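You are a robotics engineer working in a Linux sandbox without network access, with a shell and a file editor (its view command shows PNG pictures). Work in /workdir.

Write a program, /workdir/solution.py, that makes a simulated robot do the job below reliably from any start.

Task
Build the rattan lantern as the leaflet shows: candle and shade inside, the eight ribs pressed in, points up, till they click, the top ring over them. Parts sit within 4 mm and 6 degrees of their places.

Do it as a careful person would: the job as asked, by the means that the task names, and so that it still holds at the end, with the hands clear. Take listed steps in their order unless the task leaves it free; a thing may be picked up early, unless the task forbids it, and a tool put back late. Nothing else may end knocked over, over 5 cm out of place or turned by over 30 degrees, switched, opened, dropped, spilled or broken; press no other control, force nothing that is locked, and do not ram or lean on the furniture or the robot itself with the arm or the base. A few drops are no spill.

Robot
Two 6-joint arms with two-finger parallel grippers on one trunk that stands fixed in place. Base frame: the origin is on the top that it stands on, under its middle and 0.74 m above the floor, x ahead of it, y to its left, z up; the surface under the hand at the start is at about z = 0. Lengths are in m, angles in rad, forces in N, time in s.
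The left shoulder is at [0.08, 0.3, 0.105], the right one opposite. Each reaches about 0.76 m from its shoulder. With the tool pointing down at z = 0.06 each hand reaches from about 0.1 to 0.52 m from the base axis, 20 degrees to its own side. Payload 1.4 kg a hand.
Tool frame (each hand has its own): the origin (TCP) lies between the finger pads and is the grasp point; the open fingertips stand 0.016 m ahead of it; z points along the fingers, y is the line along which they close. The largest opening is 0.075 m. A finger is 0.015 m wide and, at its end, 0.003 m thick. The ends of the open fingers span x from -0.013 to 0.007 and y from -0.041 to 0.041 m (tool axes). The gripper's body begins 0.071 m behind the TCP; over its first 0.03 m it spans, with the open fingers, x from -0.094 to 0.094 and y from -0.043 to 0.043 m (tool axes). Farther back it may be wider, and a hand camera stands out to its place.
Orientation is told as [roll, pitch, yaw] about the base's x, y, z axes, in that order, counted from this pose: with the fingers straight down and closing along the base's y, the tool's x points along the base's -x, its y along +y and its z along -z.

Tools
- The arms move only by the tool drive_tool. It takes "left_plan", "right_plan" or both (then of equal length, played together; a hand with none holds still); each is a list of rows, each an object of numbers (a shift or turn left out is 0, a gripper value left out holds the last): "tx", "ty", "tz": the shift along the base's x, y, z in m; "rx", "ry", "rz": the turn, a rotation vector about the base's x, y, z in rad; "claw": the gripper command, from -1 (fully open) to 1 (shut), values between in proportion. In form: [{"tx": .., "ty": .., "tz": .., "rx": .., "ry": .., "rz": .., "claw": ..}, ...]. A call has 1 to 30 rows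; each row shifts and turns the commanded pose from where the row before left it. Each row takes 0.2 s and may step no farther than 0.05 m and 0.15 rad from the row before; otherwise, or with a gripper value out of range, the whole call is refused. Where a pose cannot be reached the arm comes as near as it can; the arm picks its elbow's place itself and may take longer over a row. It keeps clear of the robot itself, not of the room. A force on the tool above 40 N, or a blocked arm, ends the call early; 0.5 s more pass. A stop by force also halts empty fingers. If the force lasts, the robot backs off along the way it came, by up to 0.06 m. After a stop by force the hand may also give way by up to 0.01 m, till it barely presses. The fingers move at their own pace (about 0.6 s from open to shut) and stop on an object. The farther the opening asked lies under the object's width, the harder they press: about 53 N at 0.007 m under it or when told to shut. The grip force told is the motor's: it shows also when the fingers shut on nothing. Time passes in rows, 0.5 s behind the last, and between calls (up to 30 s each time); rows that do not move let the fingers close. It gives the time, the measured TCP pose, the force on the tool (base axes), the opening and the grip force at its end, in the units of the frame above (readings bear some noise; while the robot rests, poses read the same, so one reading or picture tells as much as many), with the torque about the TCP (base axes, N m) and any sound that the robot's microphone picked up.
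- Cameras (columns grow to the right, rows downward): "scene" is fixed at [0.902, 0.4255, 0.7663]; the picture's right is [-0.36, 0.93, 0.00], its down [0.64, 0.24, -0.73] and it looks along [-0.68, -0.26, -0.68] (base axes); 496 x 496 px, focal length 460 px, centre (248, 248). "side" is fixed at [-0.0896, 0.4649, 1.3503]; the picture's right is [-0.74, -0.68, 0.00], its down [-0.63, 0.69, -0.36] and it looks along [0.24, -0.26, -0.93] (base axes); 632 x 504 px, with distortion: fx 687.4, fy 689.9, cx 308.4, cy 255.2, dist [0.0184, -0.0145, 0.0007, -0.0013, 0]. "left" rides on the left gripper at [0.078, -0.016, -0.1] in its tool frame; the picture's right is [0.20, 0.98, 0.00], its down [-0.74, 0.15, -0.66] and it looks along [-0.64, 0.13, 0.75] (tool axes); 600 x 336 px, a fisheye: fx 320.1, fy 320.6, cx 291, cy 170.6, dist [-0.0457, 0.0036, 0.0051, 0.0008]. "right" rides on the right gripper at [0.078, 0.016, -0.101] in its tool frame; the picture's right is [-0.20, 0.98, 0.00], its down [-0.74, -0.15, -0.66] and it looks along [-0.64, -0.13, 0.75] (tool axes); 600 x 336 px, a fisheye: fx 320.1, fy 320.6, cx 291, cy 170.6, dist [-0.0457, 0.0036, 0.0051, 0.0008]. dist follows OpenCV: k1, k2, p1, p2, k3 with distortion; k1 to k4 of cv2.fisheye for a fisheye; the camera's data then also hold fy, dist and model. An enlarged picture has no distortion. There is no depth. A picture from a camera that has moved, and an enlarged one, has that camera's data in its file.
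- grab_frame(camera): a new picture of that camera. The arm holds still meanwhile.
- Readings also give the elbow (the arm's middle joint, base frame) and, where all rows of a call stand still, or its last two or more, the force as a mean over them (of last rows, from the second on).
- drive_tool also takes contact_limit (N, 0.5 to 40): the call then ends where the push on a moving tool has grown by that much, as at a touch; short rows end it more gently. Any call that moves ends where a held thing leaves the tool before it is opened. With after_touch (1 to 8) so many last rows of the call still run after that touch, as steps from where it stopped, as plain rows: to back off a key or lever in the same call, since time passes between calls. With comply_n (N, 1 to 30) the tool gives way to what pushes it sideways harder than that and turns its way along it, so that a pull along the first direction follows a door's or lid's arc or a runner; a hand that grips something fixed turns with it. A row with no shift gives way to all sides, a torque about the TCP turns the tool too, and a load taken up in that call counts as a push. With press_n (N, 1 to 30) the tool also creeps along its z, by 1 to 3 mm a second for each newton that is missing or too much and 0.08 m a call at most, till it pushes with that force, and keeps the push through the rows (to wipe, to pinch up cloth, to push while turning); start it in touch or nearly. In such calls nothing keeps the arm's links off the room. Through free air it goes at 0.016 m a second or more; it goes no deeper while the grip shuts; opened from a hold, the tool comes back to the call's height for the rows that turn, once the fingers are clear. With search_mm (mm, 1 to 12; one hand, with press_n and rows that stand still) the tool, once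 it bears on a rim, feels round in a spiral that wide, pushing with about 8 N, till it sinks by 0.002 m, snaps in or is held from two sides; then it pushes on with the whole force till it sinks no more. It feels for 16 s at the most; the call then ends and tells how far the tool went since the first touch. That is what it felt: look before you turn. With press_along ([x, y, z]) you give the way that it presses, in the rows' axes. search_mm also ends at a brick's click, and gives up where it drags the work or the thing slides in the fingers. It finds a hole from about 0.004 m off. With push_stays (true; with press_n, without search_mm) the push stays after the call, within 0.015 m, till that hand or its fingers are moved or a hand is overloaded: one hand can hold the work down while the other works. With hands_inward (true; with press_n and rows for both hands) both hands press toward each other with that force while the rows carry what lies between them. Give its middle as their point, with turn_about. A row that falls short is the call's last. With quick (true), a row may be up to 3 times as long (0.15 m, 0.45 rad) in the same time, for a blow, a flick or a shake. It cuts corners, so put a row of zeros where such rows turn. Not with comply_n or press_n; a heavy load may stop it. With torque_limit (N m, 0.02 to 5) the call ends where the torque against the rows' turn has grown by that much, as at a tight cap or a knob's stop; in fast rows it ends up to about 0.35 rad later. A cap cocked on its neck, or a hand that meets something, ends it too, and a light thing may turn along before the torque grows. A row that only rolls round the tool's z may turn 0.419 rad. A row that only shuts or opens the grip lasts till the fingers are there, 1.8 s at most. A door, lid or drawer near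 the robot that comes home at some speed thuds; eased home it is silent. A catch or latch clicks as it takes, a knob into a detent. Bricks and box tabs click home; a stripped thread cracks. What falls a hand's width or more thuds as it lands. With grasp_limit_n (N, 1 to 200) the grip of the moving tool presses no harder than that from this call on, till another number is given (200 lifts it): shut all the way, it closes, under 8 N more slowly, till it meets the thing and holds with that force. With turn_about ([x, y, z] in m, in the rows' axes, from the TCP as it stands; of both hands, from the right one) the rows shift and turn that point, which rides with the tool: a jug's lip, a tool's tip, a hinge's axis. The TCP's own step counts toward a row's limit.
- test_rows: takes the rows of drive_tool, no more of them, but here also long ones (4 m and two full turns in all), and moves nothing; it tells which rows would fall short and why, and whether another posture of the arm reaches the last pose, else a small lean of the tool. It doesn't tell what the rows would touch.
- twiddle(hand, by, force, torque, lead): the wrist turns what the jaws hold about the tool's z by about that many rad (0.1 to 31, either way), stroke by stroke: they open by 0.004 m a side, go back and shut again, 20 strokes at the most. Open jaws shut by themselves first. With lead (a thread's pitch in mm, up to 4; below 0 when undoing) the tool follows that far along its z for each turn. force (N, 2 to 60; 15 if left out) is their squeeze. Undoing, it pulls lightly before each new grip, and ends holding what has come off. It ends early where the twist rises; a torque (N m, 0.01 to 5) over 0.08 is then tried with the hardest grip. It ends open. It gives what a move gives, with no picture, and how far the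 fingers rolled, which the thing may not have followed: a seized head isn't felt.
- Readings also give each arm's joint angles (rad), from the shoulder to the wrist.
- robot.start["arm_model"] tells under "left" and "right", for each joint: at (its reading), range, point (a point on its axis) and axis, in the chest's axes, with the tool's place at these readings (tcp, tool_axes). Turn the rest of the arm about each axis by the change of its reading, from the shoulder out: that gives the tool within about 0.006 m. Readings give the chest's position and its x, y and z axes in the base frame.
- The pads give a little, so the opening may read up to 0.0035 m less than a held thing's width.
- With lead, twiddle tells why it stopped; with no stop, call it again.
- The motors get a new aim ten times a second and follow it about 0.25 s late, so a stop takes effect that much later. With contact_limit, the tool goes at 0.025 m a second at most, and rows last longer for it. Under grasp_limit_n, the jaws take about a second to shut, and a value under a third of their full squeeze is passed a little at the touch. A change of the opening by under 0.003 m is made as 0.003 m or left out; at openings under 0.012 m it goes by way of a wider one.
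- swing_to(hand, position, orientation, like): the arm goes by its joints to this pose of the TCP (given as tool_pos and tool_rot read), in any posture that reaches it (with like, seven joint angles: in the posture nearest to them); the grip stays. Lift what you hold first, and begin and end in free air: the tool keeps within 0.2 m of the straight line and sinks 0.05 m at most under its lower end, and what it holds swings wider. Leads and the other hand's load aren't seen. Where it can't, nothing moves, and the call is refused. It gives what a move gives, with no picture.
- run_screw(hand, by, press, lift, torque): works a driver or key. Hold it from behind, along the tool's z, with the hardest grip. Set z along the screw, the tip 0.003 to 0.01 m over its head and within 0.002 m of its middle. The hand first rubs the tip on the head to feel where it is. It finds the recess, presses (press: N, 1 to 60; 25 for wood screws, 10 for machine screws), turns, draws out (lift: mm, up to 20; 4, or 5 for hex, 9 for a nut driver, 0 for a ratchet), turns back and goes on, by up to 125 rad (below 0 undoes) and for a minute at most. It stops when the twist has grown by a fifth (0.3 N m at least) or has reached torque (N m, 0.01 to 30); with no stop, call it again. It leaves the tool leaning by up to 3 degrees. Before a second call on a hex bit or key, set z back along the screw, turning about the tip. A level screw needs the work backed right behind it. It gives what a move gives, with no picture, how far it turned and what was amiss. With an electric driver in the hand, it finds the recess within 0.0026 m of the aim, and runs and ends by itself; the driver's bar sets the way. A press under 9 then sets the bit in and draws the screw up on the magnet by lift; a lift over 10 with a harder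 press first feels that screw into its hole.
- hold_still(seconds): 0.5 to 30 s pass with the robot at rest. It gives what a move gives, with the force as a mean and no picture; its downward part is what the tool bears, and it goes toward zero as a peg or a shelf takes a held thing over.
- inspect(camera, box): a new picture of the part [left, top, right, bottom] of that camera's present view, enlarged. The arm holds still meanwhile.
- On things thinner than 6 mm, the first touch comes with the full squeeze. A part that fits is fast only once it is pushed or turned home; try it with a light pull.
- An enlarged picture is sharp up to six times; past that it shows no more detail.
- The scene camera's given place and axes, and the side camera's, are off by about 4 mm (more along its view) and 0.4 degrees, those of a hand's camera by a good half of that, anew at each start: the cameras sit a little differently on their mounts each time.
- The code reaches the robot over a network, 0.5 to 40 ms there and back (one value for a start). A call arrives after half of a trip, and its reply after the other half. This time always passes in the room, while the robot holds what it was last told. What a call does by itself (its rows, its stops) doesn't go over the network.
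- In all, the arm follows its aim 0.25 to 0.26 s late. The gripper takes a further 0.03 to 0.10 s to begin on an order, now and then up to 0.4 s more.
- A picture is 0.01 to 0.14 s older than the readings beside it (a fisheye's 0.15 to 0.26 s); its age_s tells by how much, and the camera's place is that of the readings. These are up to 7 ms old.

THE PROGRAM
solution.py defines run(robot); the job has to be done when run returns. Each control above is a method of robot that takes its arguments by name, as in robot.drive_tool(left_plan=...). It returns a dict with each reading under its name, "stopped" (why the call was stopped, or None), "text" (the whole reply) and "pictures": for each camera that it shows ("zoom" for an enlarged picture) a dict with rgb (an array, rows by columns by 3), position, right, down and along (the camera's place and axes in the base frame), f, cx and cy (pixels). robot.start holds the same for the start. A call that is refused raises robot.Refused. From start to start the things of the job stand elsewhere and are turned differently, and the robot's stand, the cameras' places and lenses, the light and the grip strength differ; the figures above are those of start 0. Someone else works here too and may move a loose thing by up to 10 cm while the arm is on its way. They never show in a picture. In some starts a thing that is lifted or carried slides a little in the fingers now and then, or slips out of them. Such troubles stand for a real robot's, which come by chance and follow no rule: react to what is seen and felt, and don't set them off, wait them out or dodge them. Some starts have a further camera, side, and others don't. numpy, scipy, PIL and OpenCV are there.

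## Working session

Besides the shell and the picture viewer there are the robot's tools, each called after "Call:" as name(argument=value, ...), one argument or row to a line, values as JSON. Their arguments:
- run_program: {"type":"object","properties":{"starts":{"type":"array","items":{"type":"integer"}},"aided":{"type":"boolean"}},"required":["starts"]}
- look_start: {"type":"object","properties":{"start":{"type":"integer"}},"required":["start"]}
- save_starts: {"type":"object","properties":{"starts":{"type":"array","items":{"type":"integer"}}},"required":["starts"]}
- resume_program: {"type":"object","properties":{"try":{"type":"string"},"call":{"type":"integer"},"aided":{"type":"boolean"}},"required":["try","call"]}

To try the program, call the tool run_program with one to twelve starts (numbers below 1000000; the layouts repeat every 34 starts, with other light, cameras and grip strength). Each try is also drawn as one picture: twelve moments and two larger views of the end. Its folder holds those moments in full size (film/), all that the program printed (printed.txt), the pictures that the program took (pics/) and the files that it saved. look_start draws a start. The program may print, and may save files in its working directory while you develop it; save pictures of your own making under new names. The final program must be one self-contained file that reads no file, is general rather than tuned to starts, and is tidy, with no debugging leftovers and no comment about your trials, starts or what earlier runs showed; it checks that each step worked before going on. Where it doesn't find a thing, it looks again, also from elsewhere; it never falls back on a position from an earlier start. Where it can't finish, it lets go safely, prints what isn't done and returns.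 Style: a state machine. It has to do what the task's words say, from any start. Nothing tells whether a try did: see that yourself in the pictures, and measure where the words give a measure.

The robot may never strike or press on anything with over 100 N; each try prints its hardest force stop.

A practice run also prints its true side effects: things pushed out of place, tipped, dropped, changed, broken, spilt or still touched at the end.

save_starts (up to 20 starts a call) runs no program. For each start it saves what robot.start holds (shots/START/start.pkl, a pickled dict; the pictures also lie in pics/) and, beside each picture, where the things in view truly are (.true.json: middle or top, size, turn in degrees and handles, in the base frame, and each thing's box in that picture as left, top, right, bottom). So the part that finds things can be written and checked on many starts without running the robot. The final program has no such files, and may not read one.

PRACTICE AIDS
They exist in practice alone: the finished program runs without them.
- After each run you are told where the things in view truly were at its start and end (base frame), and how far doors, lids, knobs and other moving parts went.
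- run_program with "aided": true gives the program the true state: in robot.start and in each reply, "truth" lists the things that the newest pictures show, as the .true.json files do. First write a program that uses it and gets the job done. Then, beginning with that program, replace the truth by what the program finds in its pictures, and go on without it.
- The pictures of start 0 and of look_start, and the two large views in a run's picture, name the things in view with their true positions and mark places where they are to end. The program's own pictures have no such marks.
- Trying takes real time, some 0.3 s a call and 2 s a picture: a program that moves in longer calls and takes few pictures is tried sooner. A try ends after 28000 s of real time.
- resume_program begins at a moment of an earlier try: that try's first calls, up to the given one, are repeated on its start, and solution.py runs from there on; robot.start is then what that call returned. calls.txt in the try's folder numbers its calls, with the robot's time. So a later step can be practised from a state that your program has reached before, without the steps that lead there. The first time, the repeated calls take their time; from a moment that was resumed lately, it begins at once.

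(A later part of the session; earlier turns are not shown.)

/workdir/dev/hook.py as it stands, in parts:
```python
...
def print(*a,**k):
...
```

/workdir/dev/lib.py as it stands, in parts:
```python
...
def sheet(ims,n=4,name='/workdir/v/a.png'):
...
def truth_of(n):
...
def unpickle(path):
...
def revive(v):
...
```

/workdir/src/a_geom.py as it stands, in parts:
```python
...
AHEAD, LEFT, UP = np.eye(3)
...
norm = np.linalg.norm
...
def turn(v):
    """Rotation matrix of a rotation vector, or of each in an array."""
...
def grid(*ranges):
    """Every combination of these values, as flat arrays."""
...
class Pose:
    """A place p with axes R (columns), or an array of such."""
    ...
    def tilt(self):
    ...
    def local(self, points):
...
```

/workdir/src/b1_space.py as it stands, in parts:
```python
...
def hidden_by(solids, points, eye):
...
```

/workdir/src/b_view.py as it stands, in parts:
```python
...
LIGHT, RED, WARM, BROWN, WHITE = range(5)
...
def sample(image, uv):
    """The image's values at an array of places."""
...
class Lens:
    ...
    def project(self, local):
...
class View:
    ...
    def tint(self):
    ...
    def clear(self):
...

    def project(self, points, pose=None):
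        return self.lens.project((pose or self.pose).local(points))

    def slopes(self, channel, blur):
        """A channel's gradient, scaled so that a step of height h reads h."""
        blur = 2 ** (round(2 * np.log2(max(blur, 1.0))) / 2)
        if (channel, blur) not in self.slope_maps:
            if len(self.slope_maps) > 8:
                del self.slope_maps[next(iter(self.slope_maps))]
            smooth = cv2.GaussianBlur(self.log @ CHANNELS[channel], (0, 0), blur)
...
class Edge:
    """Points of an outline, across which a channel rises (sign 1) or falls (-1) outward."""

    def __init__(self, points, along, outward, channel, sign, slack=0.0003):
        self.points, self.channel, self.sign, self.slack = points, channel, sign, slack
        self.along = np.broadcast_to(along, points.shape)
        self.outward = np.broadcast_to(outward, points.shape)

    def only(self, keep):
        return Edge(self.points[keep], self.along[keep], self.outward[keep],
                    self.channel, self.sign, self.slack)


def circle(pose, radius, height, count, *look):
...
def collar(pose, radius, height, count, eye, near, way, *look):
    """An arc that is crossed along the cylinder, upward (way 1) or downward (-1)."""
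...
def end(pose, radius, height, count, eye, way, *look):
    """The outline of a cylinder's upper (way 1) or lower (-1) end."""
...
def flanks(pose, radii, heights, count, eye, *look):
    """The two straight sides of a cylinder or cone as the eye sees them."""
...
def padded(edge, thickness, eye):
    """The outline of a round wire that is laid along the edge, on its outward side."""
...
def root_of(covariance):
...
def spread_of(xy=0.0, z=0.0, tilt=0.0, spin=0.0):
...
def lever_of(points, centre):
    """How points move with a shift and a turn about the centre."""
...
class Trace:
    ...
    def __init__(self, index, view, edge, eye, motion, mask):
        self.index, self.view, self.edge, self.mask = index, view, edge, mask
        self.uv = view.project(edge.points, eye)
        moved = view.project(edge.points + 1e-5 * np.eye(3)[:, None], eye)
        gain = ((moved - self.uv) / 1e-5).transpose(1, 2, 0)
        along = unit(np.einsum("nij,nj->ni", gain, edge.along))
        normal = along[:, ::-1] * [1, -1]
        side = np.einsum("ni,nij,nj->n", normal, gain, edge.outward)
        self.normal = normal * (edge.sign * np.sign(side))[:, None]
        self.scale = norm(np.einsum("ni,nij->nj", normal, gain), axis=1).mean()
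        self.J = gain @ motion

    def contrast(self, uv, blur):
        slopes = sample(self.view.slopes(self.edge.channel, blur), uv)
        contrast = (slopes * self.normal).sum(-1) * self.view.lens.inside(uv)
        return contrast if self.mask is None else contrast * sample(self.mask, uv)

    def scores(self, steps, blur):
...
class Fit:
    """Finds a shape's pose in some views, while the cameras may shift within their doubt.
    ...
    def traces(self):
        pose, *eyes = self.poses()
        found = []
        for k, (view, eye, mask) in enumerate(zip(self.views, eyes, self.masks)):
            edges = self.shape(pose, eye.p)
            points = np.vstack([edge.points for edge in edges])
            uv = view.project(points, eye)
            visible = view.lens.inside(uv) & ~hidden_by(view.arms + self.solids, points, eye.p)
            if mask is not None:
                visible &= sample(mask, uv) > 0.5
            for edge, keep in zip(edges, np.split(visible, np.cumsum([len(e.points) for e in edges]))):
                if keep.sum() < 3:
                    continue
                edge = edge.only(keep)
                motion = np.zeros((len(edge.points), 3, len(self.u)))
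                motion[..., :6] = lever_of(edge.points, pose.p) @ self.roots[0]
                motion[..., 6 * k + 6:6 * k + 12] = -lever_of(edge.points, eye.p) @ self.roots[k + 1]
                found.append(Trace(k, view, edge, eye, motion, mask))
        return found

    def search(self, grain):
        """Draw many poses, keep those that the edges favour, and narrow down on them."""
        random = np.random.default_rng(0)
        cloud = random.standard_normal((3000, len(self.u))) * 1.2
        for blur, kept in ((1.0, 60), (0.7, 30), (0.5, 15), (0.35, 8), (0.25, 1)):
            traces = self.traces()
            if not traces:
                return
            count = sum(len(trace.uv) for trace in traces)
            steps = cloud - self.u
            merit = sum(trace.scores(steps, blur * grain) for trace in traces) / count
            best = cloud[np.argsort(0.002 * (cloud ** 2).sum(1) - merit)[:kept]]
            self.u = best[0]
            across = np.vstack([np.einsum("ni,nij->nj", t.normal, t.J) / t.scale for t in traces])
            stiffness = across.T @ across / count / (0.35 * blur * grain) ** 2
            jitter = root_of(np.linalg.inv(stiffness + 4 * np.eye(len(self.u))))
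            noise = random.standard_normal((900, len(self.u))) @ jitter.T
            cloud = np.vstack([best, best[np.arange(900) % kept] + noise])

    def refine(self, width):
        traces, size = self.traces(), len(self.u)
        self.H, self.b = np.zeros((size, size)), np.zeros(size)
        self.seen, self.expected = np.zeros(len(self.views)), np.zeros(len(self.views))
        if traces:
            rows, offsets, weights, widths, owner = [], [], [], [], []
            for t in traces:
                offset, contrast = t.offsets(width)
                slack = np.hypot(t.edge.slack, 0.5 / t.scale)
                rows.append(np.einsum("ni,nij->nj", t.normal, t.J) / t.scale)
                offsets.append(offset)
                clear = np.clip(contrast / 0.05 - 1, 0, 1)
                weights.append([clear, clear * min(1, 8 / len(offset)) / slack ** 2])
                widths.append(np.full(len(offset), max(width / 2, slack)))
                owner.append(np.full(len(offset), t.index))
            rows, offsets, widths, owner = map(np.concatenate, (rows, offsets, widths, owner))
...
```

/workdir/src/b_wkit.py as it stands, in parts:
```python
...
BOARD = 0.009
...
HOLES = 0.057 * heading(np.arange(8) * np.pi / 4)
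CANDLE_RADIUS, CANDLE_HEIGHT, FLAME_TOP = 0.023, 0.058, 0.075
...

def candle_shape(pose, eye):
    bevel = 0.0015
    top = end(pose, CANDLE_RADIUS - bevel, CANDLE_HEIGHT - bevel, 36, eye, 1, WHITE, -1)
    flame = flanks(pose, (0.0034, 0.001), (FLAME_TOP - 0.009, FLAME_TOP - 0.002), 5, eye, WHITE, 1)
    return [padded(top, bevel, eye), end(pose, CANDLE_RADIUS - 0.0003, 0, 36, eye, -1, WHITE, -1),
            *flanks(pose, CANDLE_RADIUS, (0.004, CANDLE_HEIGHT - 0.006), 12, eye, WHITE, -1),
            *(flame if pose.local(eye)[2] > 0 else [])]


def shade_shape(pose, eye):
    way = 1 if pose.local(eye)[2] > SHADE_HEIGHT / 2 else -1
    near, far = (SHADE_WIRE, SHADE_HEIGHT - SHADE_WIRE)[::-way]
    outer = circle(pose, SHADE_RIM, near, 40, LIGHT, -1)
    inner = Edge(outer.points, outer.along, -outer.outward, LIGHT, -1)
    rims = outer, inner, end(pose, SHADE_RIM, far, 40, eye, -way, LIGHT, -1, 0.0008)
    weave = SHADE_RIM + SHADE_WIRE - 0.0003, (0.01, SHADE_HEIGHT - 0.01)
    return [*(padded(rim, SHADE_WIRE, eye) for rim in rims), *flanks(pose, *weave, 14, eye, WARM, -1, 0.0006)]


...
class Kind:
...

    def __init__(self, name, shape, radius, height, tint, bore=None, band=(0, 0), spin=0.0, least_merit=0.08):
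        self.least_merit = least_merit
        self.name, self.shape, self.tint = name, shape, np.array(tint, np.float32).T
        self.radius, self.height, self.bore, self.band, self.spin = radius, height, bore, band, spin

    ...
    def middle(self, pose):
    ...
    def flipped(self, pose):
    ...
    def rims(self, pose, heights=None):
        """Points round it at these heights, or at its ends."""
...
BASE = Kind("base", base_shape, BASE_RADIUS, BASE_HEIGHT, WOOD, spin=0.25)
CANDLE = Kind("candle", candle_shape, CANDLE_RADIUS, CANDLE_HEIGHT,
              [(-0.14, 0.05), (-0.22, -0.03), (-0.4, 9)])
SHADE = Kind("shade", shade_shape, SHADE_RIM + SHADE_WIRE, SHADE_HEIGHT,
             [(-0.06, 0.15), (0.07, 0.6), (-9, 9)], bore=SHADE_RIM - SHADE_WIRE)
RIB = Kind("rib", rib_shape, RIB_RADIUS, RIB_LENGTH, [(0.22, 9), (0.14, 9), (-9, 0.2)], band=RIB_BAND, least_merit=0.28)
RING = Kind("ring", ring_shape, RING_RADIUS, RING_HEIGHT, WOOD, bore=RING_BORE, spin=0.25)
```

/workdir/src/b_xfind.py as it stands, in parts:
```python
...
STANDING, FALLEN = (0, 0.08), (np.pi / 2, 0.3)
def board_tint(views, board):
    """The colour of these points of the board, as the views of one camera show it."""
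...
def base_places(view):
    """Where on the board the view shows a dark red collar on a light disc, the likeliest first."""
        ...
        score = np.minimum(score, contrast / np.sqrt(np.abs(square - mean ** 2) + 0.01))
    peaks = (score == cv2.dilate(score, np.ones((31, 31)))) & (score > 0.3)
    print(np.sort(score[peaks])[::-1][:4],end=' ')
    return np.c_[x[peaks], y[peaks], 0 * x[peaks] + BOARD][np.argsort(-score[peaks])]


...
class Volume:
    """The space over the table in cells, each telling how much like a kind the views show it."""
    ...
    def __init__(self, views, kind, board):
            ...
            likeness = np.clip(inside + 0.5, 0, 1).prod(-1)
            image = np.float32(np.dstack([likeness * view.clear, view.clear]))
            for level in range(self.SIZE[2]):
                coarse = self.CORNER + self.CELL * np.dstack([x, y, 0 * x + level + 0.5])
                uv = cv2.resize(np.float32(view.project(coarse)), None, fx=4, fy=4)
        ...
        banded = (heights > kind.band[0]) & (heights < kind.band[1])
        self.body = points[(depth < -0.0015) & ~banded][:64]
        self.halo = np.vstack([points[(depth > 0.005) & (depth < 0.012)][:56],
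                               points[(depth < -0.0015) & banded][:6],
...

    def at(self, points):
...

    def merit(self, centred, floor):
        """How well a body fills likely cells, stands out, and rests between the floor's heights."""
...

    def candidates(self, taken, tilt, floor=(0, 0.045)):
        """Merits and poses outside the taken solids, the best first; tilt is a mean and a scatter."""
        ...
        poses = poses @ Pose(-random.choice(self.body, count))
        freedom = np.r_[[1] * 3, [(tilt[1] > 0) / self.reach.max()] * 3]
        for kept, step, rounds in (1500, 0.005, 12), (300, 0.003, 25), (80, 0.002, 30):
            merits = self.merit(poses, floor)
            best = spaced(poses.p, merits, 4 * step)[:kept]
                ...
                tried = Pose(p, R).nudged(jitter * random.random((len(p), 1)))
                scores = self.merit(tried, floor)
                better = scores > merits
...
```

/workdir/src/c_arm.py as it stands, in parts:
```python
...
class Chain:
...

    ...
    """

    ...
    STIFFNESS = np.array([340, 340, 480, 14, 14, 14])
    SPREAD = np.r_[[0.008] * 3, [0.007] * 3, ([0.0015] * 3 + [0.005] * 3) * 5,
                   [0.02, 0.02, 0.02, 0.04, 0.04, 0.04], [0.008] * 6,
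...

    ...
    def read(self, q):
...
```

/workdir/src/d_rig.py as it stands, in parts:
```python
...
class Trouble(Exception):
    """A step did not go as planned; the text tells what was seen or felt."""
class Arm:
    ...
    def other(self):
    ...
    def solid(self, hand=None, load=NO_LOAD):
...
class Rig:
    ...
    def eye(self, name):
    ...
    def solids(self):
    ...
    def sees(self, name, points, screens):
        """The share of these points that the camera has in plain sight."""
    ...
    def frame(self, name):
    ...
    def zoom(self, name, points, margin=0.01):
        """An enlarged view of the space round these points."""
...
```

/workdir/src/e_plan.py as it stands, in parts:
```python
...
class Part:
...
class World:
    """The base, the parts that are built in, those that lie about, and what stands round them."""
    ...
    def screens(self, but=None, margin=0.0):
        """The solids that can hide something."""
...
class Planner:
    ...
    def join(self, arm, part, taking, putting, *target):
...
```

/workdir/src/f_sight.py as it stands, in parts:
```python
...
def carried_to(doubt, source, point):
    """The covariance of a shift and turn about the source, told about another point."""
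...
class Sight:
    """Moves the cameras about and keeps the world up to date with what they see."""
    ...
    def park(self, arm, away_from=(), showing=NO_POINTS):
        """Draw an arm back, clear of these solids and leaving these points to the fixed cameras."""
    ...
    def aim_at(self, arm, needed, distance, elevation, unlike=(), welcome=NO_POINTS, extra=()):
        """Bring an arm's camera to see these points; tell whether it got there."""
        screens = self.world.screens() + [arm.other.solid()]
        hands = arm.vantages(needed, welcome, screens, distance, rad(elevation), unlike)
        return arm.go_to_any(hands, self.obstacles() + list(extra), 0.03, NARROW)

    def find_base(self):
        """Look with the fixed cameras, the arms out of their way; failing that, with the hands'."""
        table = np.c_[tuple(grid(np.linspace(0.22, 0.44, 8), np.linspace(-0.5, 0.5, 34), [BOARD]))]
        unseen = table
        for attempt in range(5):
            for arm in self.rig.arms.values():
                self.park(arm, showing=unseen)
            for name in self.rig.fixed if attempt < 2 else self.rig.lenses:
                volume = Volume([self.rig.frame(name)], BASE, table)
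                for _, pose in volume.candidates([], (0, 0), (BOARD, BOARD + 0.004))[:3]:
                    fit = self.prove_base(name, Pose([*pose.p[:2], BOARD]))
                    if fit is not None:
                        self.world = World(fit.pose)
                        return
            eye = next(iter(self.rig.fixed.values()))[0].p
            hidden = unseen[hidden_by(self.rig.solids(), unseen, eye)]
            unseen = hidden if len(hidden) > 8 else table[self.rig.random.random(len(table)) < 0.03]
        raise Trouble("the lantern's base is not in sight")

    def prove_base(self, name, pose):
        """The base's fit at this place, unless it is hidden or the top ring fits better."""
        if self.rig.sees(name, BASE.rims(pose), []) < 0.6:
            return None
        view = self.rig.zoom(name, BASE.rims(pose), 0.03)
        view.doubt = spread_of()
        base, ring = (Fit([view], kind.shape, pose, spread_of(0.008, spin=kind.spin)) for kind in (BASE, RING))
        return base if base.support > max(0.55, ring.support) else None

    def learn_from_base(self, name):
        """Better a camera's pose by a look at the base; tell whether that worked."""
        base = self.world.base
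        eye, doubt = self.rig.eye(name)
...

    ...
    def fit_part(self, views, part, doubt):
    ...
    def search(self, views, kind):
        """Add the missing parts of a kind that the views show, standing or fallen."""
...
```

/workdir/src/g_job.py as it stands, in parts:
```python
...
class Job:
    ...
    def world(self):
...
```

```bash
cd /workdir && python3 - <<'E'
s=open('src/b_xfind.py').read()
s=s.replace("    print(np.sort(score[peaks])[::-1][:4],end=' ')\n","").replace("(score > 0.3)","(score > 0.6)")
open('src/b_xfind.py','w').write(s)
s=open('src/f_sight.py').read()
a=s.index("    def find_base(self):"); b=s.index("    def learn_from_base")
s=s[:a]+'''    def find_base(self):
        """Look with the fixed cameras, the arms out of their way; failing that, with the hands'."""
        rig = self.rig
        unseen = np.c_[tuple(grid(np.linspace(0.24, 0.4, 7), np.linspace(-0.3, 0.3, 21), [BOARD]))]
        for _ in range(2):
            for arm in rig.arms.values():
                self.park(arm, showing=unseen)
            if any(map(self.spot_base, rig.fixed)):
                return
            unseen = unseen[np.all([hidden_by(rig.solids(), unseen, eye.p) for eye, _ in rig.fixed.values()], 0)]
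        for arm in rig.arms.values():
            for inward in 0.15, 0.3, 0.0:
                spot = arm.foot + 0.25 * AHEAD - inward * np.sign(arm.foot[1]) * LEFT
                if self.aim_at(arm, spot + 2 * HOLES, 0.4, 60) and self.spot_base(arm.side):
                    return
            self.park(arm)
        raise Trouble("the lantern's base is not in sight")

    def spot_base(self, name):
        """Look for the base with one camera; tell whether it showed. The top ring is much like it."""
        for place in base_places(self.rig.frame(name))[:3]:
            pose = Pose(place)
            if self.rig.sees(name, BASE.rims(pose), []) > 0.6:
                view = self.rig.zoom(name, BASE.rims(pose), 0.015)
                base, ring = (Fit([view], kind.shape, pose, spread_of(0.012, spin=kind.spin)) for kind in (BASE, RING))
                if base.support > max(0.55, ring.support):
                    self.world = World(base.pose)
                    return True
        return False

'''+s[b:]
s=s.replace("        screens = self.world.screens() + [arm.other.solid()]\n","        screens = [arm.other.solid()] + (self.world.screens() if self.world else [])\n")
open('src/f_sight.py','w').write(s)
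s=open('src/c_arm.py').read()
s=s.replace("SPREAD = np.r_[[0.008] * 3,","SPREAD = np.r_[[0.012, 0.012, 0.008],")
open('src/c_arm.py','w').write(s)
E
cat > dev/t10.py <<'E'
exec(open('/workdir/dev/lib.py').read())
VERB=int(os.environ.get('V',0)); KINDS=[globals()[k.upper()] for k in os.environ.get('K','candle shade rib ring').split()]
def mid(kind,p): return p.at(.0375*UP) if kind is CANDLE else kind.middle(p)
fp=Sight.fit_part; LOG=[]
def f2(s,views,part,doubt):
    f=fp(s,views,part,doubt); LOG.append((part,f)); return f
Sight.fit_part=f2
cd=Volume.candidates; CAND=[]
def c2(s,*a,**k):
    r=cd(s,*a,**k); CAND.append((s.kind,r)); return r
Volume.candidates=c2
for f in sys.argv[1:]:
    n=int(f.split('start')[1].split('/')[0])%34; T=truth_of(n); vs,W0=unpickle(f); vs=[revive(v) for v in vs if not(os.environ.get('NOSIDE') and v.name=='side')]
    W=World(W0.base); S=Sight(None); S.world=W; off=np.r_[W.base.p[:2]-T['base']['centre'][:2],0]; t=time.time(); out=[]; LOG.clear(); CAND.clear()
    truth={CANDLE:[T['candle']],SHADE:[T['shade']],RING:[T['ring']],RIB:T['ribs']}
    def err(kind,p): return min(norm(mid(kind,p)-off-x['centre']) for x in truth[kind])*1e3
    for kind in KINDS:
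        S.search(vs,kind); ps=[p for p in W.loose if p.kind is kind]
        fs=[(err(kind,f.pose),f.support) for p,f in LOG if p.kind is kind]
        cs=[(err(kind,p),m) for k,r in CAND if k is kind for m,p in r]
        good=[s for e,s in fs if e<10]; bad=[s for e,s in fs if e>=10]
        out.append(f"{kind.name} {len(ps)} e{max([err(kind,p.pose) for p in ps],default=-1):.0f} t{np.degrees(max([p.pose.tilt for p in ps],default=0)):.0f} s{min(good,default=0):.2f}/{max(bad,default=0):.2f} m{min([m for e,m in cs if e<15][:len(truth[kind])],default=0):.2f}/{max([m for e,m in cs if e>=15],default=0):.2f}")
        if VERB:
            print([(round(e),round(float(m),2)) for e,m in cs][:14]); print([(round(e),round(float(s),2)) for e,s in fs])
    print(f.split('/')[1][:12],len(vs),' | '.join(out),f'{time.time()-t:.0f}s',flush=True)
E
(python3 dev/t10.py runs/016*/views* runs/017_start1*/views* > /tmp/a.txt &  python3 dev/t10.py runs/017_start[2-9]*/views* > /tmp/b.txt; wait); cat /tmp/a.txt /tmp/b.txt
```

```text
016_start0 12 candle 0 e-1 t0 s0.25/0.32 m0.30/0.32 | shade 1 e1 t0 s0.64/0.00 m0.28/0.18 | rib 6 e4 t2 s0.41/0.00 m0.25/0.28 | ring 1 e2 t0 s0.47/0.00 m0.31/0.25 36s
016_start0 12 candle 0 e-1 t0 s0.34/0.28 m0.53/0.45 | shade 1 e0 t0 s0.65/0.00 m0.28/0.17 | rib 8 e5 t2 s0.43/0.00 m0.48/0.26 | ring 1 e2 t0 s0.66/0.00 m0.56/0.34 37s
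017_start1 12 candle 1 e1 t96 s0.56/0.48 m0.00/0.63 | shade 1 e1 t1 s0.76/0.00 m0.25/0.17 | rib 8 e3 t1 s0.47/0.00 m0.53/0.20 | ring 1 e1 t0 s0.61/0.00 m0.37/0.24 37s
017_start12 12 candle 0 e-1 t0 s0.00/0.22 m0.00/0.45 | shade 1 e1 t0 s0.67/0.00 m0.30/0.17 | rib 8 e5 t2 s0.42/0.00 m0.34/0.31 | ring 1 e2 t0 s0.63/0.00 m0.41/0.25 52s
017_start15 12 candle 1 e2 t1 s0.54/0.00 m0.43/0.18 | shade 1 e1 t1 s0.56/0.00 m0.23/0.20 | rib 4 e7 t2 s0.41/0.41 m0.28/0.25 | ring 1 e2 t1 s0.45/0.00 m0.40/0.28 37s
017_start18 12 candle 1 e1 t2 s0.67/0.00 m0.41/0.31 | shade 1 e4 t9 s0.62/0.00 m0.26/0.21 | rib 4 e22 t3 s0.18/0.44 m0.40/0.32 | ring 1 e3 t0 s0.64/0.00 m0.39/0.27 29s
017_start19 12 candle 0 e-1 t0 s0.22/0.25 m0.44/0.23 | shade 1 e2 t1 s0.59/0.00 m0.00/0.22 | rib 8 e3 t7 s0.44/0.00 m0.38/0.27 | ring 1 e1 t1 s0.58/0.00 m0.32/0.26 21s
017_start28 12 candle 0 e-1 t0 s0.00/0.31 m0.00/0.43 | shade 1 e1 t0 s0.71/0.00 m0.27/0.19 | rib 8 e8 t9 s0.43/0.00 m0.47/0.33 | ring 1 e2 t1 s0.62/0.00 m0.32/0.18 40s
017_start29 12 candle 1 e2 t14 s0.70/0.00 m0.42/0.19 | shade 1 e1 t0 s0.67/0.00 m0.24/0.19 | rib 4 e4 t9 s0.37/0.28 m0.36/0.29 | ring 1 e1 t0 s0.55/0.00 m0.35/0.26 34s
017_start3 12 candle 0 e-1 t0 s0.00/0.44 m0.32/0.38 | shade 1 e2 t8 s0.61/0.00 m0.25/0.18 | rib 7 e5 t2 s0.38/0.46 m0.50/0.40 | ring 1 e1 t0 s0.65/0.00 m0.34/0.30 56s
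017_start30 12 candle 1 e441 t13 s0.29/0.49 m0.43/0.30 | shade 1 e4 t10 s0.52/0.00 m0.19/0.18 | rib 6 e13 t2 s0.36/0.50 m0.29/0.24 | ring 1 e204 t1 s0.00/0.44 m0.31/0.33 38s
017_start8 12 candle 1 e4 t82 s0.46/0.39 m0.52/0.47 | shade 1 e2 t1 s0.59/0.00 m0.26/0.21 | rib 6 e445 t88 s0.31/0.75 m0.26/0.36 | ring 1 e1 t0 s0.49/0.00 m0.00/0.39 50s
```

```bash
cd /workdir && cat > dev/t8.py <<'E'
exec(open('/workdir/dev/lib.py').read())
rows=[]; name=sys.argv[1]; S=110; R=float(os.environ.get('R',.06))
for f in sys.argv[2:]:
    vs,W=unpickle(f); vs=[revive(v) for v in vs]; n=int(f.split('start')[1].split('/')[0])%34; T=truth_of(n); off=np.r_[W.base.p[:2]-T['base']['centre'][:2],0]
    c=off+(np.mean([r['centre'] for r in T['ribs']],0) if name=='rib' else T[name]['centre']); ims=[]; kind=globals()[name.upper()]
    for v in vs:
        uv=v.project(c)
        if not v.lens.inside(uv): continue
        r=R*v.lens.f[0]/norm(c-v.pose.p); k=S/2/r
        M=np.array([[k,0,S/2-uv[0]*k],[0,k,S/2-uv[1]*k]])
        a=cv2.warpAffine(v.rgb,M,(S,S)); t=v.tint-board_tint([x for x in vs if x.name==v.name],W.board)
        inside=np.minimum(t-kind.tint[0],kind.tint[1]-t)/[.06,.06,.3]; like=np.clip(inside+.5,0,1).prod(-1)
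        b=cv2.warpAffine(np.uint8(np.dstack([like,like,1-v.clear])*255),M,(S,S))
        cv2.putText(a,f'{n} {v.name[:2]}',(3,12),0,.4,(255,255,0),1); cv2.circle(a,(S//2,S//2),2,(255,0,255),-1)
        ims.append(np.vstack([a,b]))
    rows+=ims[:11]+[np.zeros_like(ims[0])]*(11-len(ims))
sheet(rows,11)
E
python3 dev/t8.py candle runs/017_start{12,28,19,3,30}/views*
```

```text
(no output)
```

View /workdir/v/a.png

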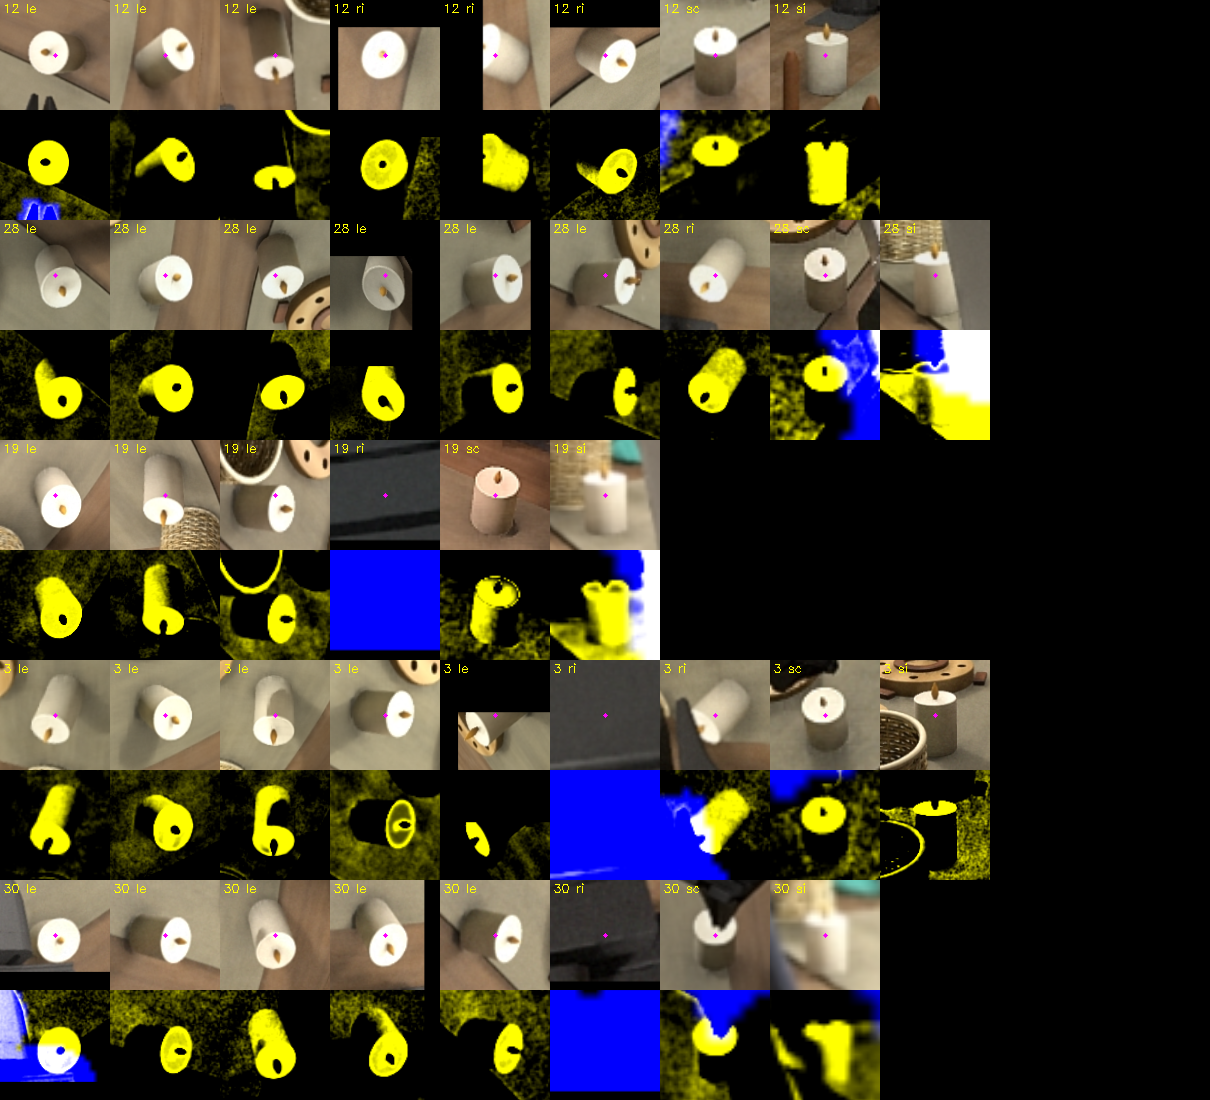

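```bash
cd /workdir && cat > dev/t11.py <<'E'
exec(open('/workdir/dev/lib.py').read())
rows=[]; S=200; R=.15
for f in sys.argv[1:]:
    vs,W=unpickle(f); vs=[revive(v) for v in vs]; n=int(f.split('start')[1].split('/')[0])%34; T=truth_of(n); off=np.r_[W.base.p[:2]-T['base']['centre'][:2],0]
    C=off+[r['centre'] for r in T['ribs']]; c=C.mean(0); ims=[]; kind=RIB
    for v in vs:
        uv=v.project(c)
        if not v.lens.inside(uv,-20) or sample(v.clear,uv[None])[0]<.5: continue
        r=R*v.lens.f[0]/norm(c-v.pose.p); k=S/2/r
        M=np.array([[k,0,S/2-uv[0]*k],[0,k,S/2-uv[1]*k]])
        a=cv2.warpAffine(v.rgb,M,(S,S)); t=v.tint-board_tint([x for x in vs if x.name==v.name],W.board)
        inside=np.minimum(t-kind.tint[0],kind.tint[1]-t)/[.06,.06,.3]; like=np.clip(inside+.5,0,1).prod(-1)
        b=cv2.warpAffine(np.uint8(np.dstack([like,like,1-v.clear])*255),M,(S,S))
        for u in v.project(C+.0745*UP): cv2.circle(a,tuple(int(x) for x in M@np.r_[u,1]),1,(0,255,255),-1)
        sd=np.sqrt(carried_to(v.doubt,v.pose.p,c).diagonal()[:3].max())*1e3
        cv2.putText(a,f'{n} {v.name[:2]} {sd:.1f}',(3,12),0,.4,(255,255,0),1)
        ims.append(np.vstack([a,b]))
    rows+=ims[:7]+[np.zeros_like(ims[0])]*(7-len(ims))
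sheet(rows,7)
E
python3 dev/t11.py runs/017_start{15,18,29}/views*
```

```text
(no output)
```

View /workdir/v/a.png

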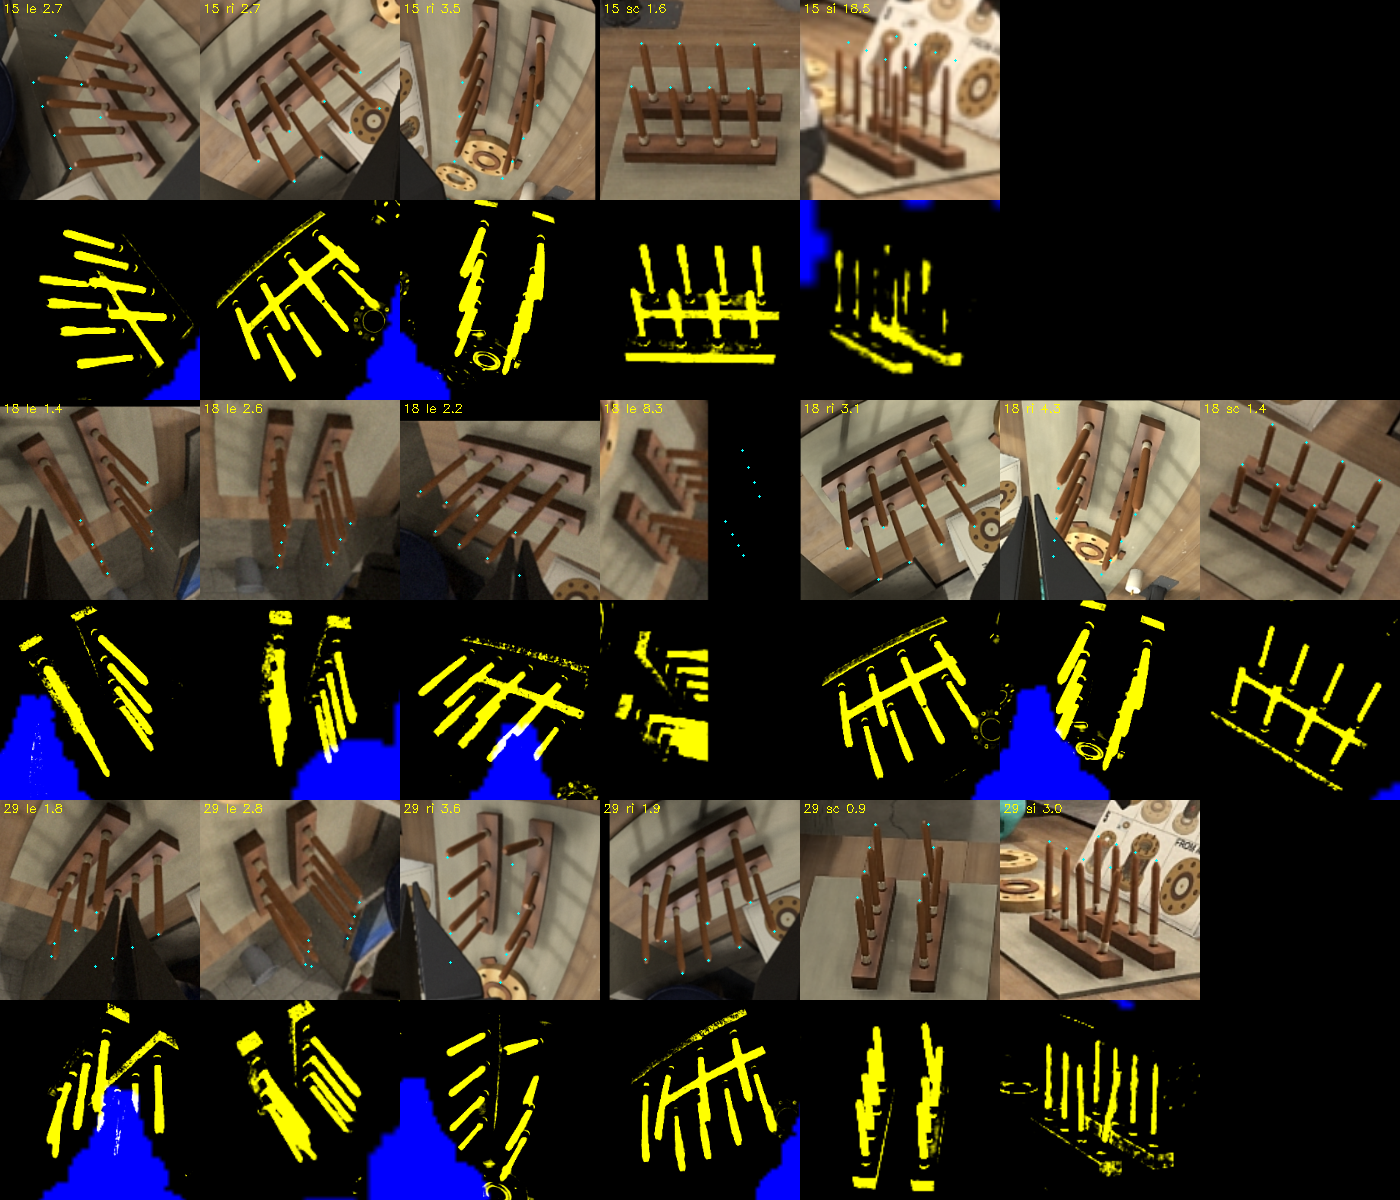

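```bash
cd /workdir && python3 - <<'E'
s=open('src/b_view.py').read()
a=s.index("    def search(self, grain):"); b=s.index("    def refine(self, width):")
s=s[:a]+'''    def search(self, grain):
        """Draw many poses, keep those that the edges favour, and narrow down on them."""
        random, size = np.random.default_rng(0), len(self.u)
        tries = min(len(self.views), 5)
        best, firmness, count = self.u[None], 0.7 * np.eye(size), 3000
        for blur, kept in ((1.0, 60), (0.7, 30), (0.5, 15), (0.35, 8), (0.25, 1)):
            traces = self.traces()
            if not traces:
                return
            # Each pose is tried with several shifts of each camera, and keeps the best of them.
            noise = random.standard_normal((count // tries ** 0.5).__int__() * size).reshape(-1, size)
            cloud = best[np.arange(len(noise)) % len(best)] + noise @ root_of(np.linalg.inv(firmness)).T
            cloud = np.tile(np.vstack([best, cloud]), (tries, 1, 1))
            wobble = root_of(np.linalg.inv(firmness[6:, 6:]))
            cloud[1:, :, 6:] += random.standard_normal(cloud[1:, :, 6:].shape) @ wobble.T
            cloud = cloud.reshape(tries, -1, len(self.roots), 6)
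            merits = -0.002 * (cloud ** 2).sum(-1) / np.r_[1, [len(self.views)] * len(self.views)]
            points = sum(len(trace.uv) for trace in traces)
            for t in traces:
                steps = (cloud - self.u.reshape(-1, 6))[:, :, [0, t.index + 1]].reshape(-1, 12)
                merits[..., t.index + 1] += t.scores(steps, blur * grain).reshape(tries, -1) / points
            cloud = np.take_along_axis(cloud, merits.argmax(0)[None, ..., None], 0).reshape(-1, size)
            best, count = cloud[np.argsort(-merits.max(0).sum(-1))[:kept]], 900
            self.u = best[0]
            across = np.vstack([trace.rows(size) for trace in traces])
            firmness = across.T @ across / points / (0.35 * blur * grain) ** 2 + 4 * np.eye(size)

'''+s[b:]
s=s.replace("noise = random.standard_normal((count // tries ** 0.5).__int__() * size).reshape(-1, size)","noise = random.standard_normal((int(count / tries ** 0.7), size))")
s=s.replace('''                motion = np.zeros((len(edge.points), 3, len(self.u)))
                motion[..., :6] = lever_of(edge.points, pose.p) @ self.roots[0]
                motion[..., 6 * k + 6:6 * k + 12] = -lever_of(edge.points, eye.p) @ self.roots[k + 1]
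''','''                motion = np.dstack([lever_of(edge.points, pose.p) @ self.roots[0],
                                    -lever_of(edge.points, eye.p) @ self.roots[k + 1]])
''')
s=s.replace('''                rows.append(np.einsum("ni,nij->nj", t.normal, t.J) / t.scale)
''','''                rows.append(t.rows(size))
''')
s=s.replace('''    def contrast(self, uv, blur):
        slopes = sample(self.view.slopes(self.edge.channel, blur), uv)
        contrast = (slopes * self.normal).sum(-1) * self.view.lens.inside(uv)
''','''    def rows(self, size):
        """How far each point moves across the edge, in metres, with each unknown."""
        rows, eye = np.zeros((len(self.uv), size)), 6 * self.index + 6
        rows[:, np.r_[:6, eye:eye + 6]] = np.einsum("ni,nij->nj", self.normal, self.J) / self.scale
        return rows

    def contrast(self, uv, blur):
        slopes = sample(self.view.slopes(self.edge.channel, blur), uv)
        contrast = (slopes * self.normal).sum(-1) * self.view.lens.inside(uv)
        if self.edge.sign == 0:
            contrast = 0.7 * np.abs(contrast)
''')
s=s.replace("self.normal = normal * (edge.sign * np.sign(side))[:, None]","self.normal = normal * ((edge.sign or 1) * np.sign(side))[:, None]")
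s=s.replace('''across which a channel rises (sign 1) or falls (-1) outward."""''','''across which a channel rises (sign 1), falls (-1) or just changes (0)."""''')
open('src/b_view.py','w').write(s)

s=open('src/b_wkit.py').read()
a=s.index("def candle_shape"); b=s.index("def shade_shape")
s=s[:a]+'''def candle_shape(pose, eye):
    """Faces that are turned up are bright; the others may be darker than the board."""
    bevel, lying, above = 0.0015, pose.tilt > 1, pose.local(eye)[2] - CANDLE_HEIGHT
    rim = CANDLE_RADIUS - bevel, CANDLE_HEIGHT - bevel
    edges = [padded(end(pose, *rim, 36, eye, 1, WHITE, 0 if lying else -1), bevel, eye),
             end(pose, CANDLE_RADIUS - 0.0003, 0, 24, eye, -1, WHITE, 0),
             *flanks(pose, CANDLE_RADIUS, (0.004, CANDLE_HEIGHT - 0.006), 10, eye, WHITE, 0)]
    if above > 0:
        edges.append(collar(pose, CANDLE_RADIUS - 0.0005, CANDLE_HEIGHT - 0.0005, 36, eye, True, -1,
                            LIGHT, 0 if lying else -1, 0.0007))
    if above > -CANDLE_HEIGHT:
        edges += flanks(pose, (0.0034, 0.001), (FLAME_TOP - 0.009, FLAME_TOP - 0.002), 5, eye, WHITE, 1)
    return edges


'''+s[b:]
open('src/b_wkit.py','w').write(s)
E
cat > dev/t12.py <<'E'
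# fit from perturbed truth: error and supports
exec(open('/workdir/dev/lib.py').read())
kind=globals()[sys.argv[1].upper()]; rng=np.random.default_rng(1)
for f in sys.argv[2:]:
    n=int(f.split('start')[1].split('/')[0])%34; T=truth_of(n); vs,W0=unpickle(f); vs=[revive(v) for v in vs]
    W=World(W0.base); S=Sight(None); S.world=W; off=np.r_[W.base.p[:2]-T['base']['centre'][:2],0]; out=[]; t=time.time()
    c=off+(T['ribs'][1] if kind is RIB else T[kind.name])['centre']; h=.0375 if kind is CANDLE else kind.height/2
    if kind is CANDLE and c[2]<.03: continue
    for k in range(4):
        p=Pose(c-h*UP+rng.normal(0,.005,3),turn(rng.normal(0,.06,3)*[1,1,0]))
        F=S.fit_part(vs,Part(kind,p),spread_of(.005,.005,.08,kind.spin)); out.append(f'e{norm(F.pose.at(h*UP)-c)*1e3:.0f} t{np.degrees(F.pose.tilt):.0f} {F.support:.2f}')
    print(n,' | '.join(out),' '.join(f'{v.name[:2]}{int(a)}/{int(b)}' for v,a,b in zip(vs,F.seen,F.expected) if b),f'{(time.time()-t)/4:.1f}s',flush=True)
E
python3 dev/t12.py candle runs/01[67]*/views*
```

```text
0 e2 t1 0.59 | e1 t1 0.57 | e3 t1 0.58 | e1 t1 0.58 le10/74 le19/68 le56/74 le59/74 le8/9 ri41/75 sc55/73 si47/66 0.7s
0 e1 t0 0.72 | e1 t0 0.71 | e1 t0 0.71 | e1 t0 0.71 le58/74 le42/67 le56/71 le40/66 ri45/74 sc56/73 si48/65 0.6s
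12 e0 t0 0.74 | e0 t1 0.73 | e0 t0 0.76 | e0 t0 0.75 le52/68 le62/73 le24/28 le63/74 ri36/44 ri27/45 ri37/69 sc66/75 si44/75 0.7s
15 e2 t1 0.77 | e2 t1 0.74 | e2 t1 0.74 | e2 t1 0.73 le59/69 le61/71 le61/71 le30/44 le62/74 le9/23 ri50/75 ri46/52 sc52/73 si26/73 0.8s
18 e1 t0 0.71 | e0 t0 0.71 | e0 t1 0.70 | e0 t1 0.68 le49/60 le20/27 le28/44 le55/73 ri36/74 ri48/74 sc53/72 si47/75 0.7s
19 e0 t1 0.75 | e1 t1 0.77 | e0 t1 0.78 | e1 t1 0.78 le49/70 le62/74 le66/74 le12/27 sc62/74 si50/70 0.6s
28 e1 t1 0.80 | e1 t1 0.81 | e2 t1 0.81 | e2 t1 0.80 le62/71 le59/69 le54/74 le54/60 le59/73 le54/75 ri7/9 ri65/74 sc44/54 si15/36 0.8s
29 e2 t13 0.69 | e3 t13 0.70 | e4 t13 0.66 | e3 t13 0.69 le55/62 le58/75 le19/30 ri40/75 sc1/4 si17/33 0.5s
3 e1 t0 0.76 | e1 t0 0.76 | e1 t0 0.76 | e1 t0 0.77 le59/74 le34/39 le54/70 le51/72 le63/72 le40/46 ri15/34 sc62/72 si45/75 0.7s
30 e2 t1 0.70 | e2 t1 0.70 | e2 t1 0.69 | e2 t1 0.70 le16/21 le35/43 le49/74 le51/72 le54/72 le58/74 sc37/53 si36/74 0.6s
```

```bash
cd /workdir && python3 - <<'E'
s=open('src/b_xfind.py').read()
s=s.replace('''            image = np.float32(np.dstack([likeness * view.clear, view.clear]))
''','''            image = np.float32(np.dstack([likeness * view.clear, view.clear]))
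            image /= 1 + (view.blur_at(board.mean(0)) / 0.006) ** 4
''')
s=s.replace('''        self.body = points[(depth < -0.0015) & ~banded][:64]
        self.halo = np.vstack([points[(depth > 0.005) & (depth < 0.012)][:56],''','''        self.body = points[(depth < -0.0015) & ~banded][:90]
        self.halo = np.vstack([points[(depth > 0.005) & (depth < 0.012)][:80],''')
a=s.index("    def merit(self"); b=s.index("    def candidates")
s=s[:a]+'''    def merit(self, centred, tilt):
        """How well a body fills likely cells, stands out, and rests as such things do."""
        body, halo = centred.at(self.body), centred.at(self.halo)
        low, top = body[..., 2].min(-1), body[..., 2].max(-1, keepdims=True)
        filled, around = (np.average(self.at(points), -1, np.maximum(
            1 - np.abs(points[..., 2] - top) / self.kind.lit, 0.03)) for points in (body, halo))
        return (filled - around - 10 * np.abs(low - np.clip(low, 0, 0.045))
                - 2 * np.maximum(low - BOARD - 0.004, 0) - 0.02 * np.abs(centred.tilt - tilt[0]) / tilt[1])

'''+s[b:]
s=s.replace("def candidates(self, taken, tilt, floor=(0, 0.045)):","def candidates(self, taken, tilt):")
s=s.replace("self.merit(poses, floor)","self.merit(poses, tilt)").replace("self.merit(tried, floor)","self.merit(tried, tilt)")
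s=s.replace("[(tilt[1] > 0) / self.reach.max()] * 3","[1 / self.reach.max()] * 3")
open('src/b_xfind.py','w').write(s)
s=open('src/b_view.py').read()
s=s.replace('''    def project(self, points, pose=None):
        return self.lens.project((pose or self.pose).local(points))
''','''    def project(self, points, pose=None):
        return self.lens.project((pose or self.pose).local(points))

    def blur_at(self, point):
        """How far off, by the camera's doubt and the pixels' size, it may show a point."""
        lever = lever_of(point[None], self.pose.p)[0]
        return np.hypot(np.sqrt(np.trace(lever @ self.doubt @ lever.T) / 3),
                        norm(point - self.pose.p) / self.lens.f[0])
''')
open('src/b_view.py','w').write(s)
s=open('src/b_wkit.py').read()
s=s.replace('''band=(0, 0), spin=0.0, least_merit=0.08):
        self.least_merit = least_merit
''','''band=(0, 0), spin=0.0, lit=9.0, least_merit=0.08):
        self.least_merit, self.lit = least_merit, lit
''').replace("[(-0.14, 0.05), (-0.22, -0.03), (-0.4, 9)])","[(-0.16, 0.05), (-0.3, -0.03), (-0.2, 9)], lit=0.016)")
open('src/b_wkit.py','w').write(s)
E
cat > dev/two.sh <<'E'
#!/bin/bash
# two.sh script args... : split files over 2 procs
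s=$1; shift; a=(); b=(); i=0; for f in "$@"; do if (( i++ % 2 )); then b+=($f); else a+=($f); fi; done
export OMP_NUM_THREADS=1 OPENBLAS_NUM_THREADS=1
python3 $s "${a[@]}" > /tmp/a.txt 2>&1 & python3 $s "${b[@]}" > /tmp/b.txt 2>&1; wait; cat /tmp/a.txt /tmp/b.txt
E
chmod +x dev/two.sh; V=1 K=candle dev/two.sh dev/t10.py runs/01[67]*/views*
```

```text
[(2, 0.42), (797, 0.27), (476, 0.19), (875, 0.18), (371, 0.15), (847, 0.14), (1064, 0.14), (271, 0.12)]
[(2, 0.62)]
016_start0 12 candle 1 e2 t1 s0.62/0.00 m0.42/0.27 3s
[(5, 0.44), (807, 0.31), (951, 0.28), (840, 0.26), (912, 0.25), (785, 0.25), (870, 0.24), (25, 0.24), (752, 0.22), (750, 0.22), (359, 0.21), (4, 0.68), (856, 0.36), (958, 0.35)]
[(8, 0.25), (805, 0.16), (950, 0.16), (836, 0.22), (4, 0.28), (16, 0.28), (855, 0.32), (870, 0.43), (965, 0.32), (966, 0.27), (1004, 0.36), (1021, 0.35)]
017_start1 12 candle 0 e-1 t0 s0.25/0.43 m0.44/0.36 7s
[(3, 0.55), (183, 0.21), (458, 0.2), (194, 0.18), (960, 0.17), (386, 0.17), (31, 0.16), (322, 0.16), (305, 0.16), (988, 0.13)]
[(2, 0.75)]
017_start15 12 candle 1 e2 t1 s0.75/0.00 m0.55/0.21 3s
[(4, 0.56), (332, 0.22), (297, 0.22), (349, 0.2), (272, 0.19), (361, 0.19), (316, 0.18), (242, 0.17), (1111, 0.16), (292, 0.16), (403, 0.15), (470, 0.13), (288, 0.13)]
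[(0, 0.76)]
017_start19 12 candle 1 e0 t1 s0.76/0.00 m0.56/0.22 3s
[(2, 0.53), (405, 0.33), (795, 0.22), (826, 0.19), (27, 0.19), (435, 0.17), (407, 0.17), (889, 0.16), (340, 0.16)]
[(3, 0.68)]
017_start29 12 candle 1 e3 t13 s0.68/0.00 m0.53/0.33 3s
[(4, 0.61), (462, 0.14), (750, 0.11), (1142, 0.09)]
[(3, 0.7)]
017_start30 12 candle 1 e3 t1 s0.70/0.00 m0.61/0.14 3s
[(3, 0.61), (1056, 0.2), (905, 0.19), (1002, 0.19), (966, 0.19), (1026, 0.17), (1002, 0.17), (938, 0.17), (1086, 0.16)]
[(1, 0.7)]
016_start0 12 candle 1 e1 t0 s0.70/0.00 m0.61/0.20 3s
[(4, 0.65), (444, 0.25), (410, 0.21), (525, 0.17), (369, 0.16), (504, 0.14), (497, 0.12)]
[(0, 0.75)]
017_start12 12 candle 1 e0 t0 s0.75/0.00 m0.65/0.25 3s
[(1, 0.58), (930, 0.31), (966, 0.29), (885, 0.28), (352, 0.27), (840, 0.26), (990, 0.24), (799, 0.24), (1022, 0.23), (756, 0.22), (909, 0.21)]
[(0, 0.7)]
017_start18 12 candle 1 e0 t0 s0.70/0.00 m0.58/0.31 3s
[(6, 0.58), (889, 0.25), (733, 0.23), (765, 0.22), (855, 0.17), (766, 0.17), (798, 0.16), (280, 0.16), (836, 0.15)]
[(2, 0.8)]
017_start28 12 candle 1 e2 t1 s0.80/0.00 m0.58/0.25 3s
[(4, 0.55), (294, 0.32), (417, 0.26), (773, 0.24), (1022, 0.22), (395, 0.2), (267, 0.19), (301, 0.18), (781, 0.18), (393, 0.18), (973, 0.17), (265, 0.17)]
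[(1, 0.76)]
017_start3 12 candle 1 e1 t0 s0.76/0.00 m0.55/0.32 3s
[(12, 0.38), (31, 0.24), (1162, 0.19), (897, 0.18), (1123, 0.16), (487, 0.15), (577, 0.15), (1169, 0.15), (1094, 0.13), (1058, 0.12), (858, 0.12), (1032, 0.11), (1070, 0.11), (10, 0.49)]
[(2, 0.2), (18, 0.2), (1159, 0.32), (894, 0.26), (6, 0.27), (15, 0.22), (20, 0.22), (28, 0.2), (895, 0.17), (906, 0.26), (1145, 0.2), (1161, 0.03)]
017_start8 12 candle 0 e-1 t0 s0.20/0.32 m0.38/0.30 8s
```

```bash
cd /workdir && cat >> dev/lib.py <<'E'
def crops(fit,c,R=.06,S=150):
    ims=[]; tr=fit.traces()
    for k,v in enumerate(fit.views):
        if not fit.expected[k]: continue
        uv=v.project(c); r=R*v.lens.f[0]/norm(c-v.pose.p); g=S/2/r; M=np.array([[g,0,S/2-uv[0]*g],[0,g,S/2-uv[1]*g]]); a=cv2.warpAffine(v.rgb,M,(S,S))
        for t in tr:
            if t.index==k:
                for u in t.uv: cv2.circle(a,tuple(int(8*x) for x in M@np.r_[u,1]),5,(0,255,255),-1,cv2.LINE_AA,3)
        cv2.putText(a,f'{v.name[:2]} {fit.seen[k]:.0f}/{fit.expected[k]}',(3,12),0,.4,(255,255,0),1); ims.append(a)
    return ims
E
cat > dev/t13.py <<'E'
exec(open('/workdir/dev/lib.py').read())
rows=[]
for f in sys.argv[1:]:
    vs,W0=unpickle(f); vs=[revive(v) for v in vs]; W=World(W0.base); S=Sight(None); S.world=W
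    m,p=Volume(vs,CANDLE,W.board).candidates(W.screens()+W.bounds[:2],FALLEN)[0]
    for q in p,CANDLE.flipped(p):
        F=S.fit_part(vs,Part(CANDLE,q),spread_of(.005,.005,.08)); print(q.z,F.pose.z,F.pose.p,F.support); ims=crops(F,CANDLE.middle(F.pose)); rows+=ims[:8]+[0*ims[0]]*(8-len(ims))
sheet(rows,8)
E
python3 dev/t13.py runs/017_start{1,8}/views*
```

```text
[-0.97 -0.24  0.05] [-0.96 -0.21  0.19] [0.17 0.19 0.02] 0.3987375949961105
[ 0.97  0.24 -0.05] [ 0.97  0.24 -0.01] [0.12 0.17 0.02] 0.3194017851229666
[-0.83 -0.54  0.13] [-0.84 -0.54  0.11] [0.16 0.46 0.02] 0.2547104192716049
[ 0.83  0.54 -0.13] [ 0.82  0.51 -0.25] [0.12 0.43 0.03] 0.2507413628620694
```

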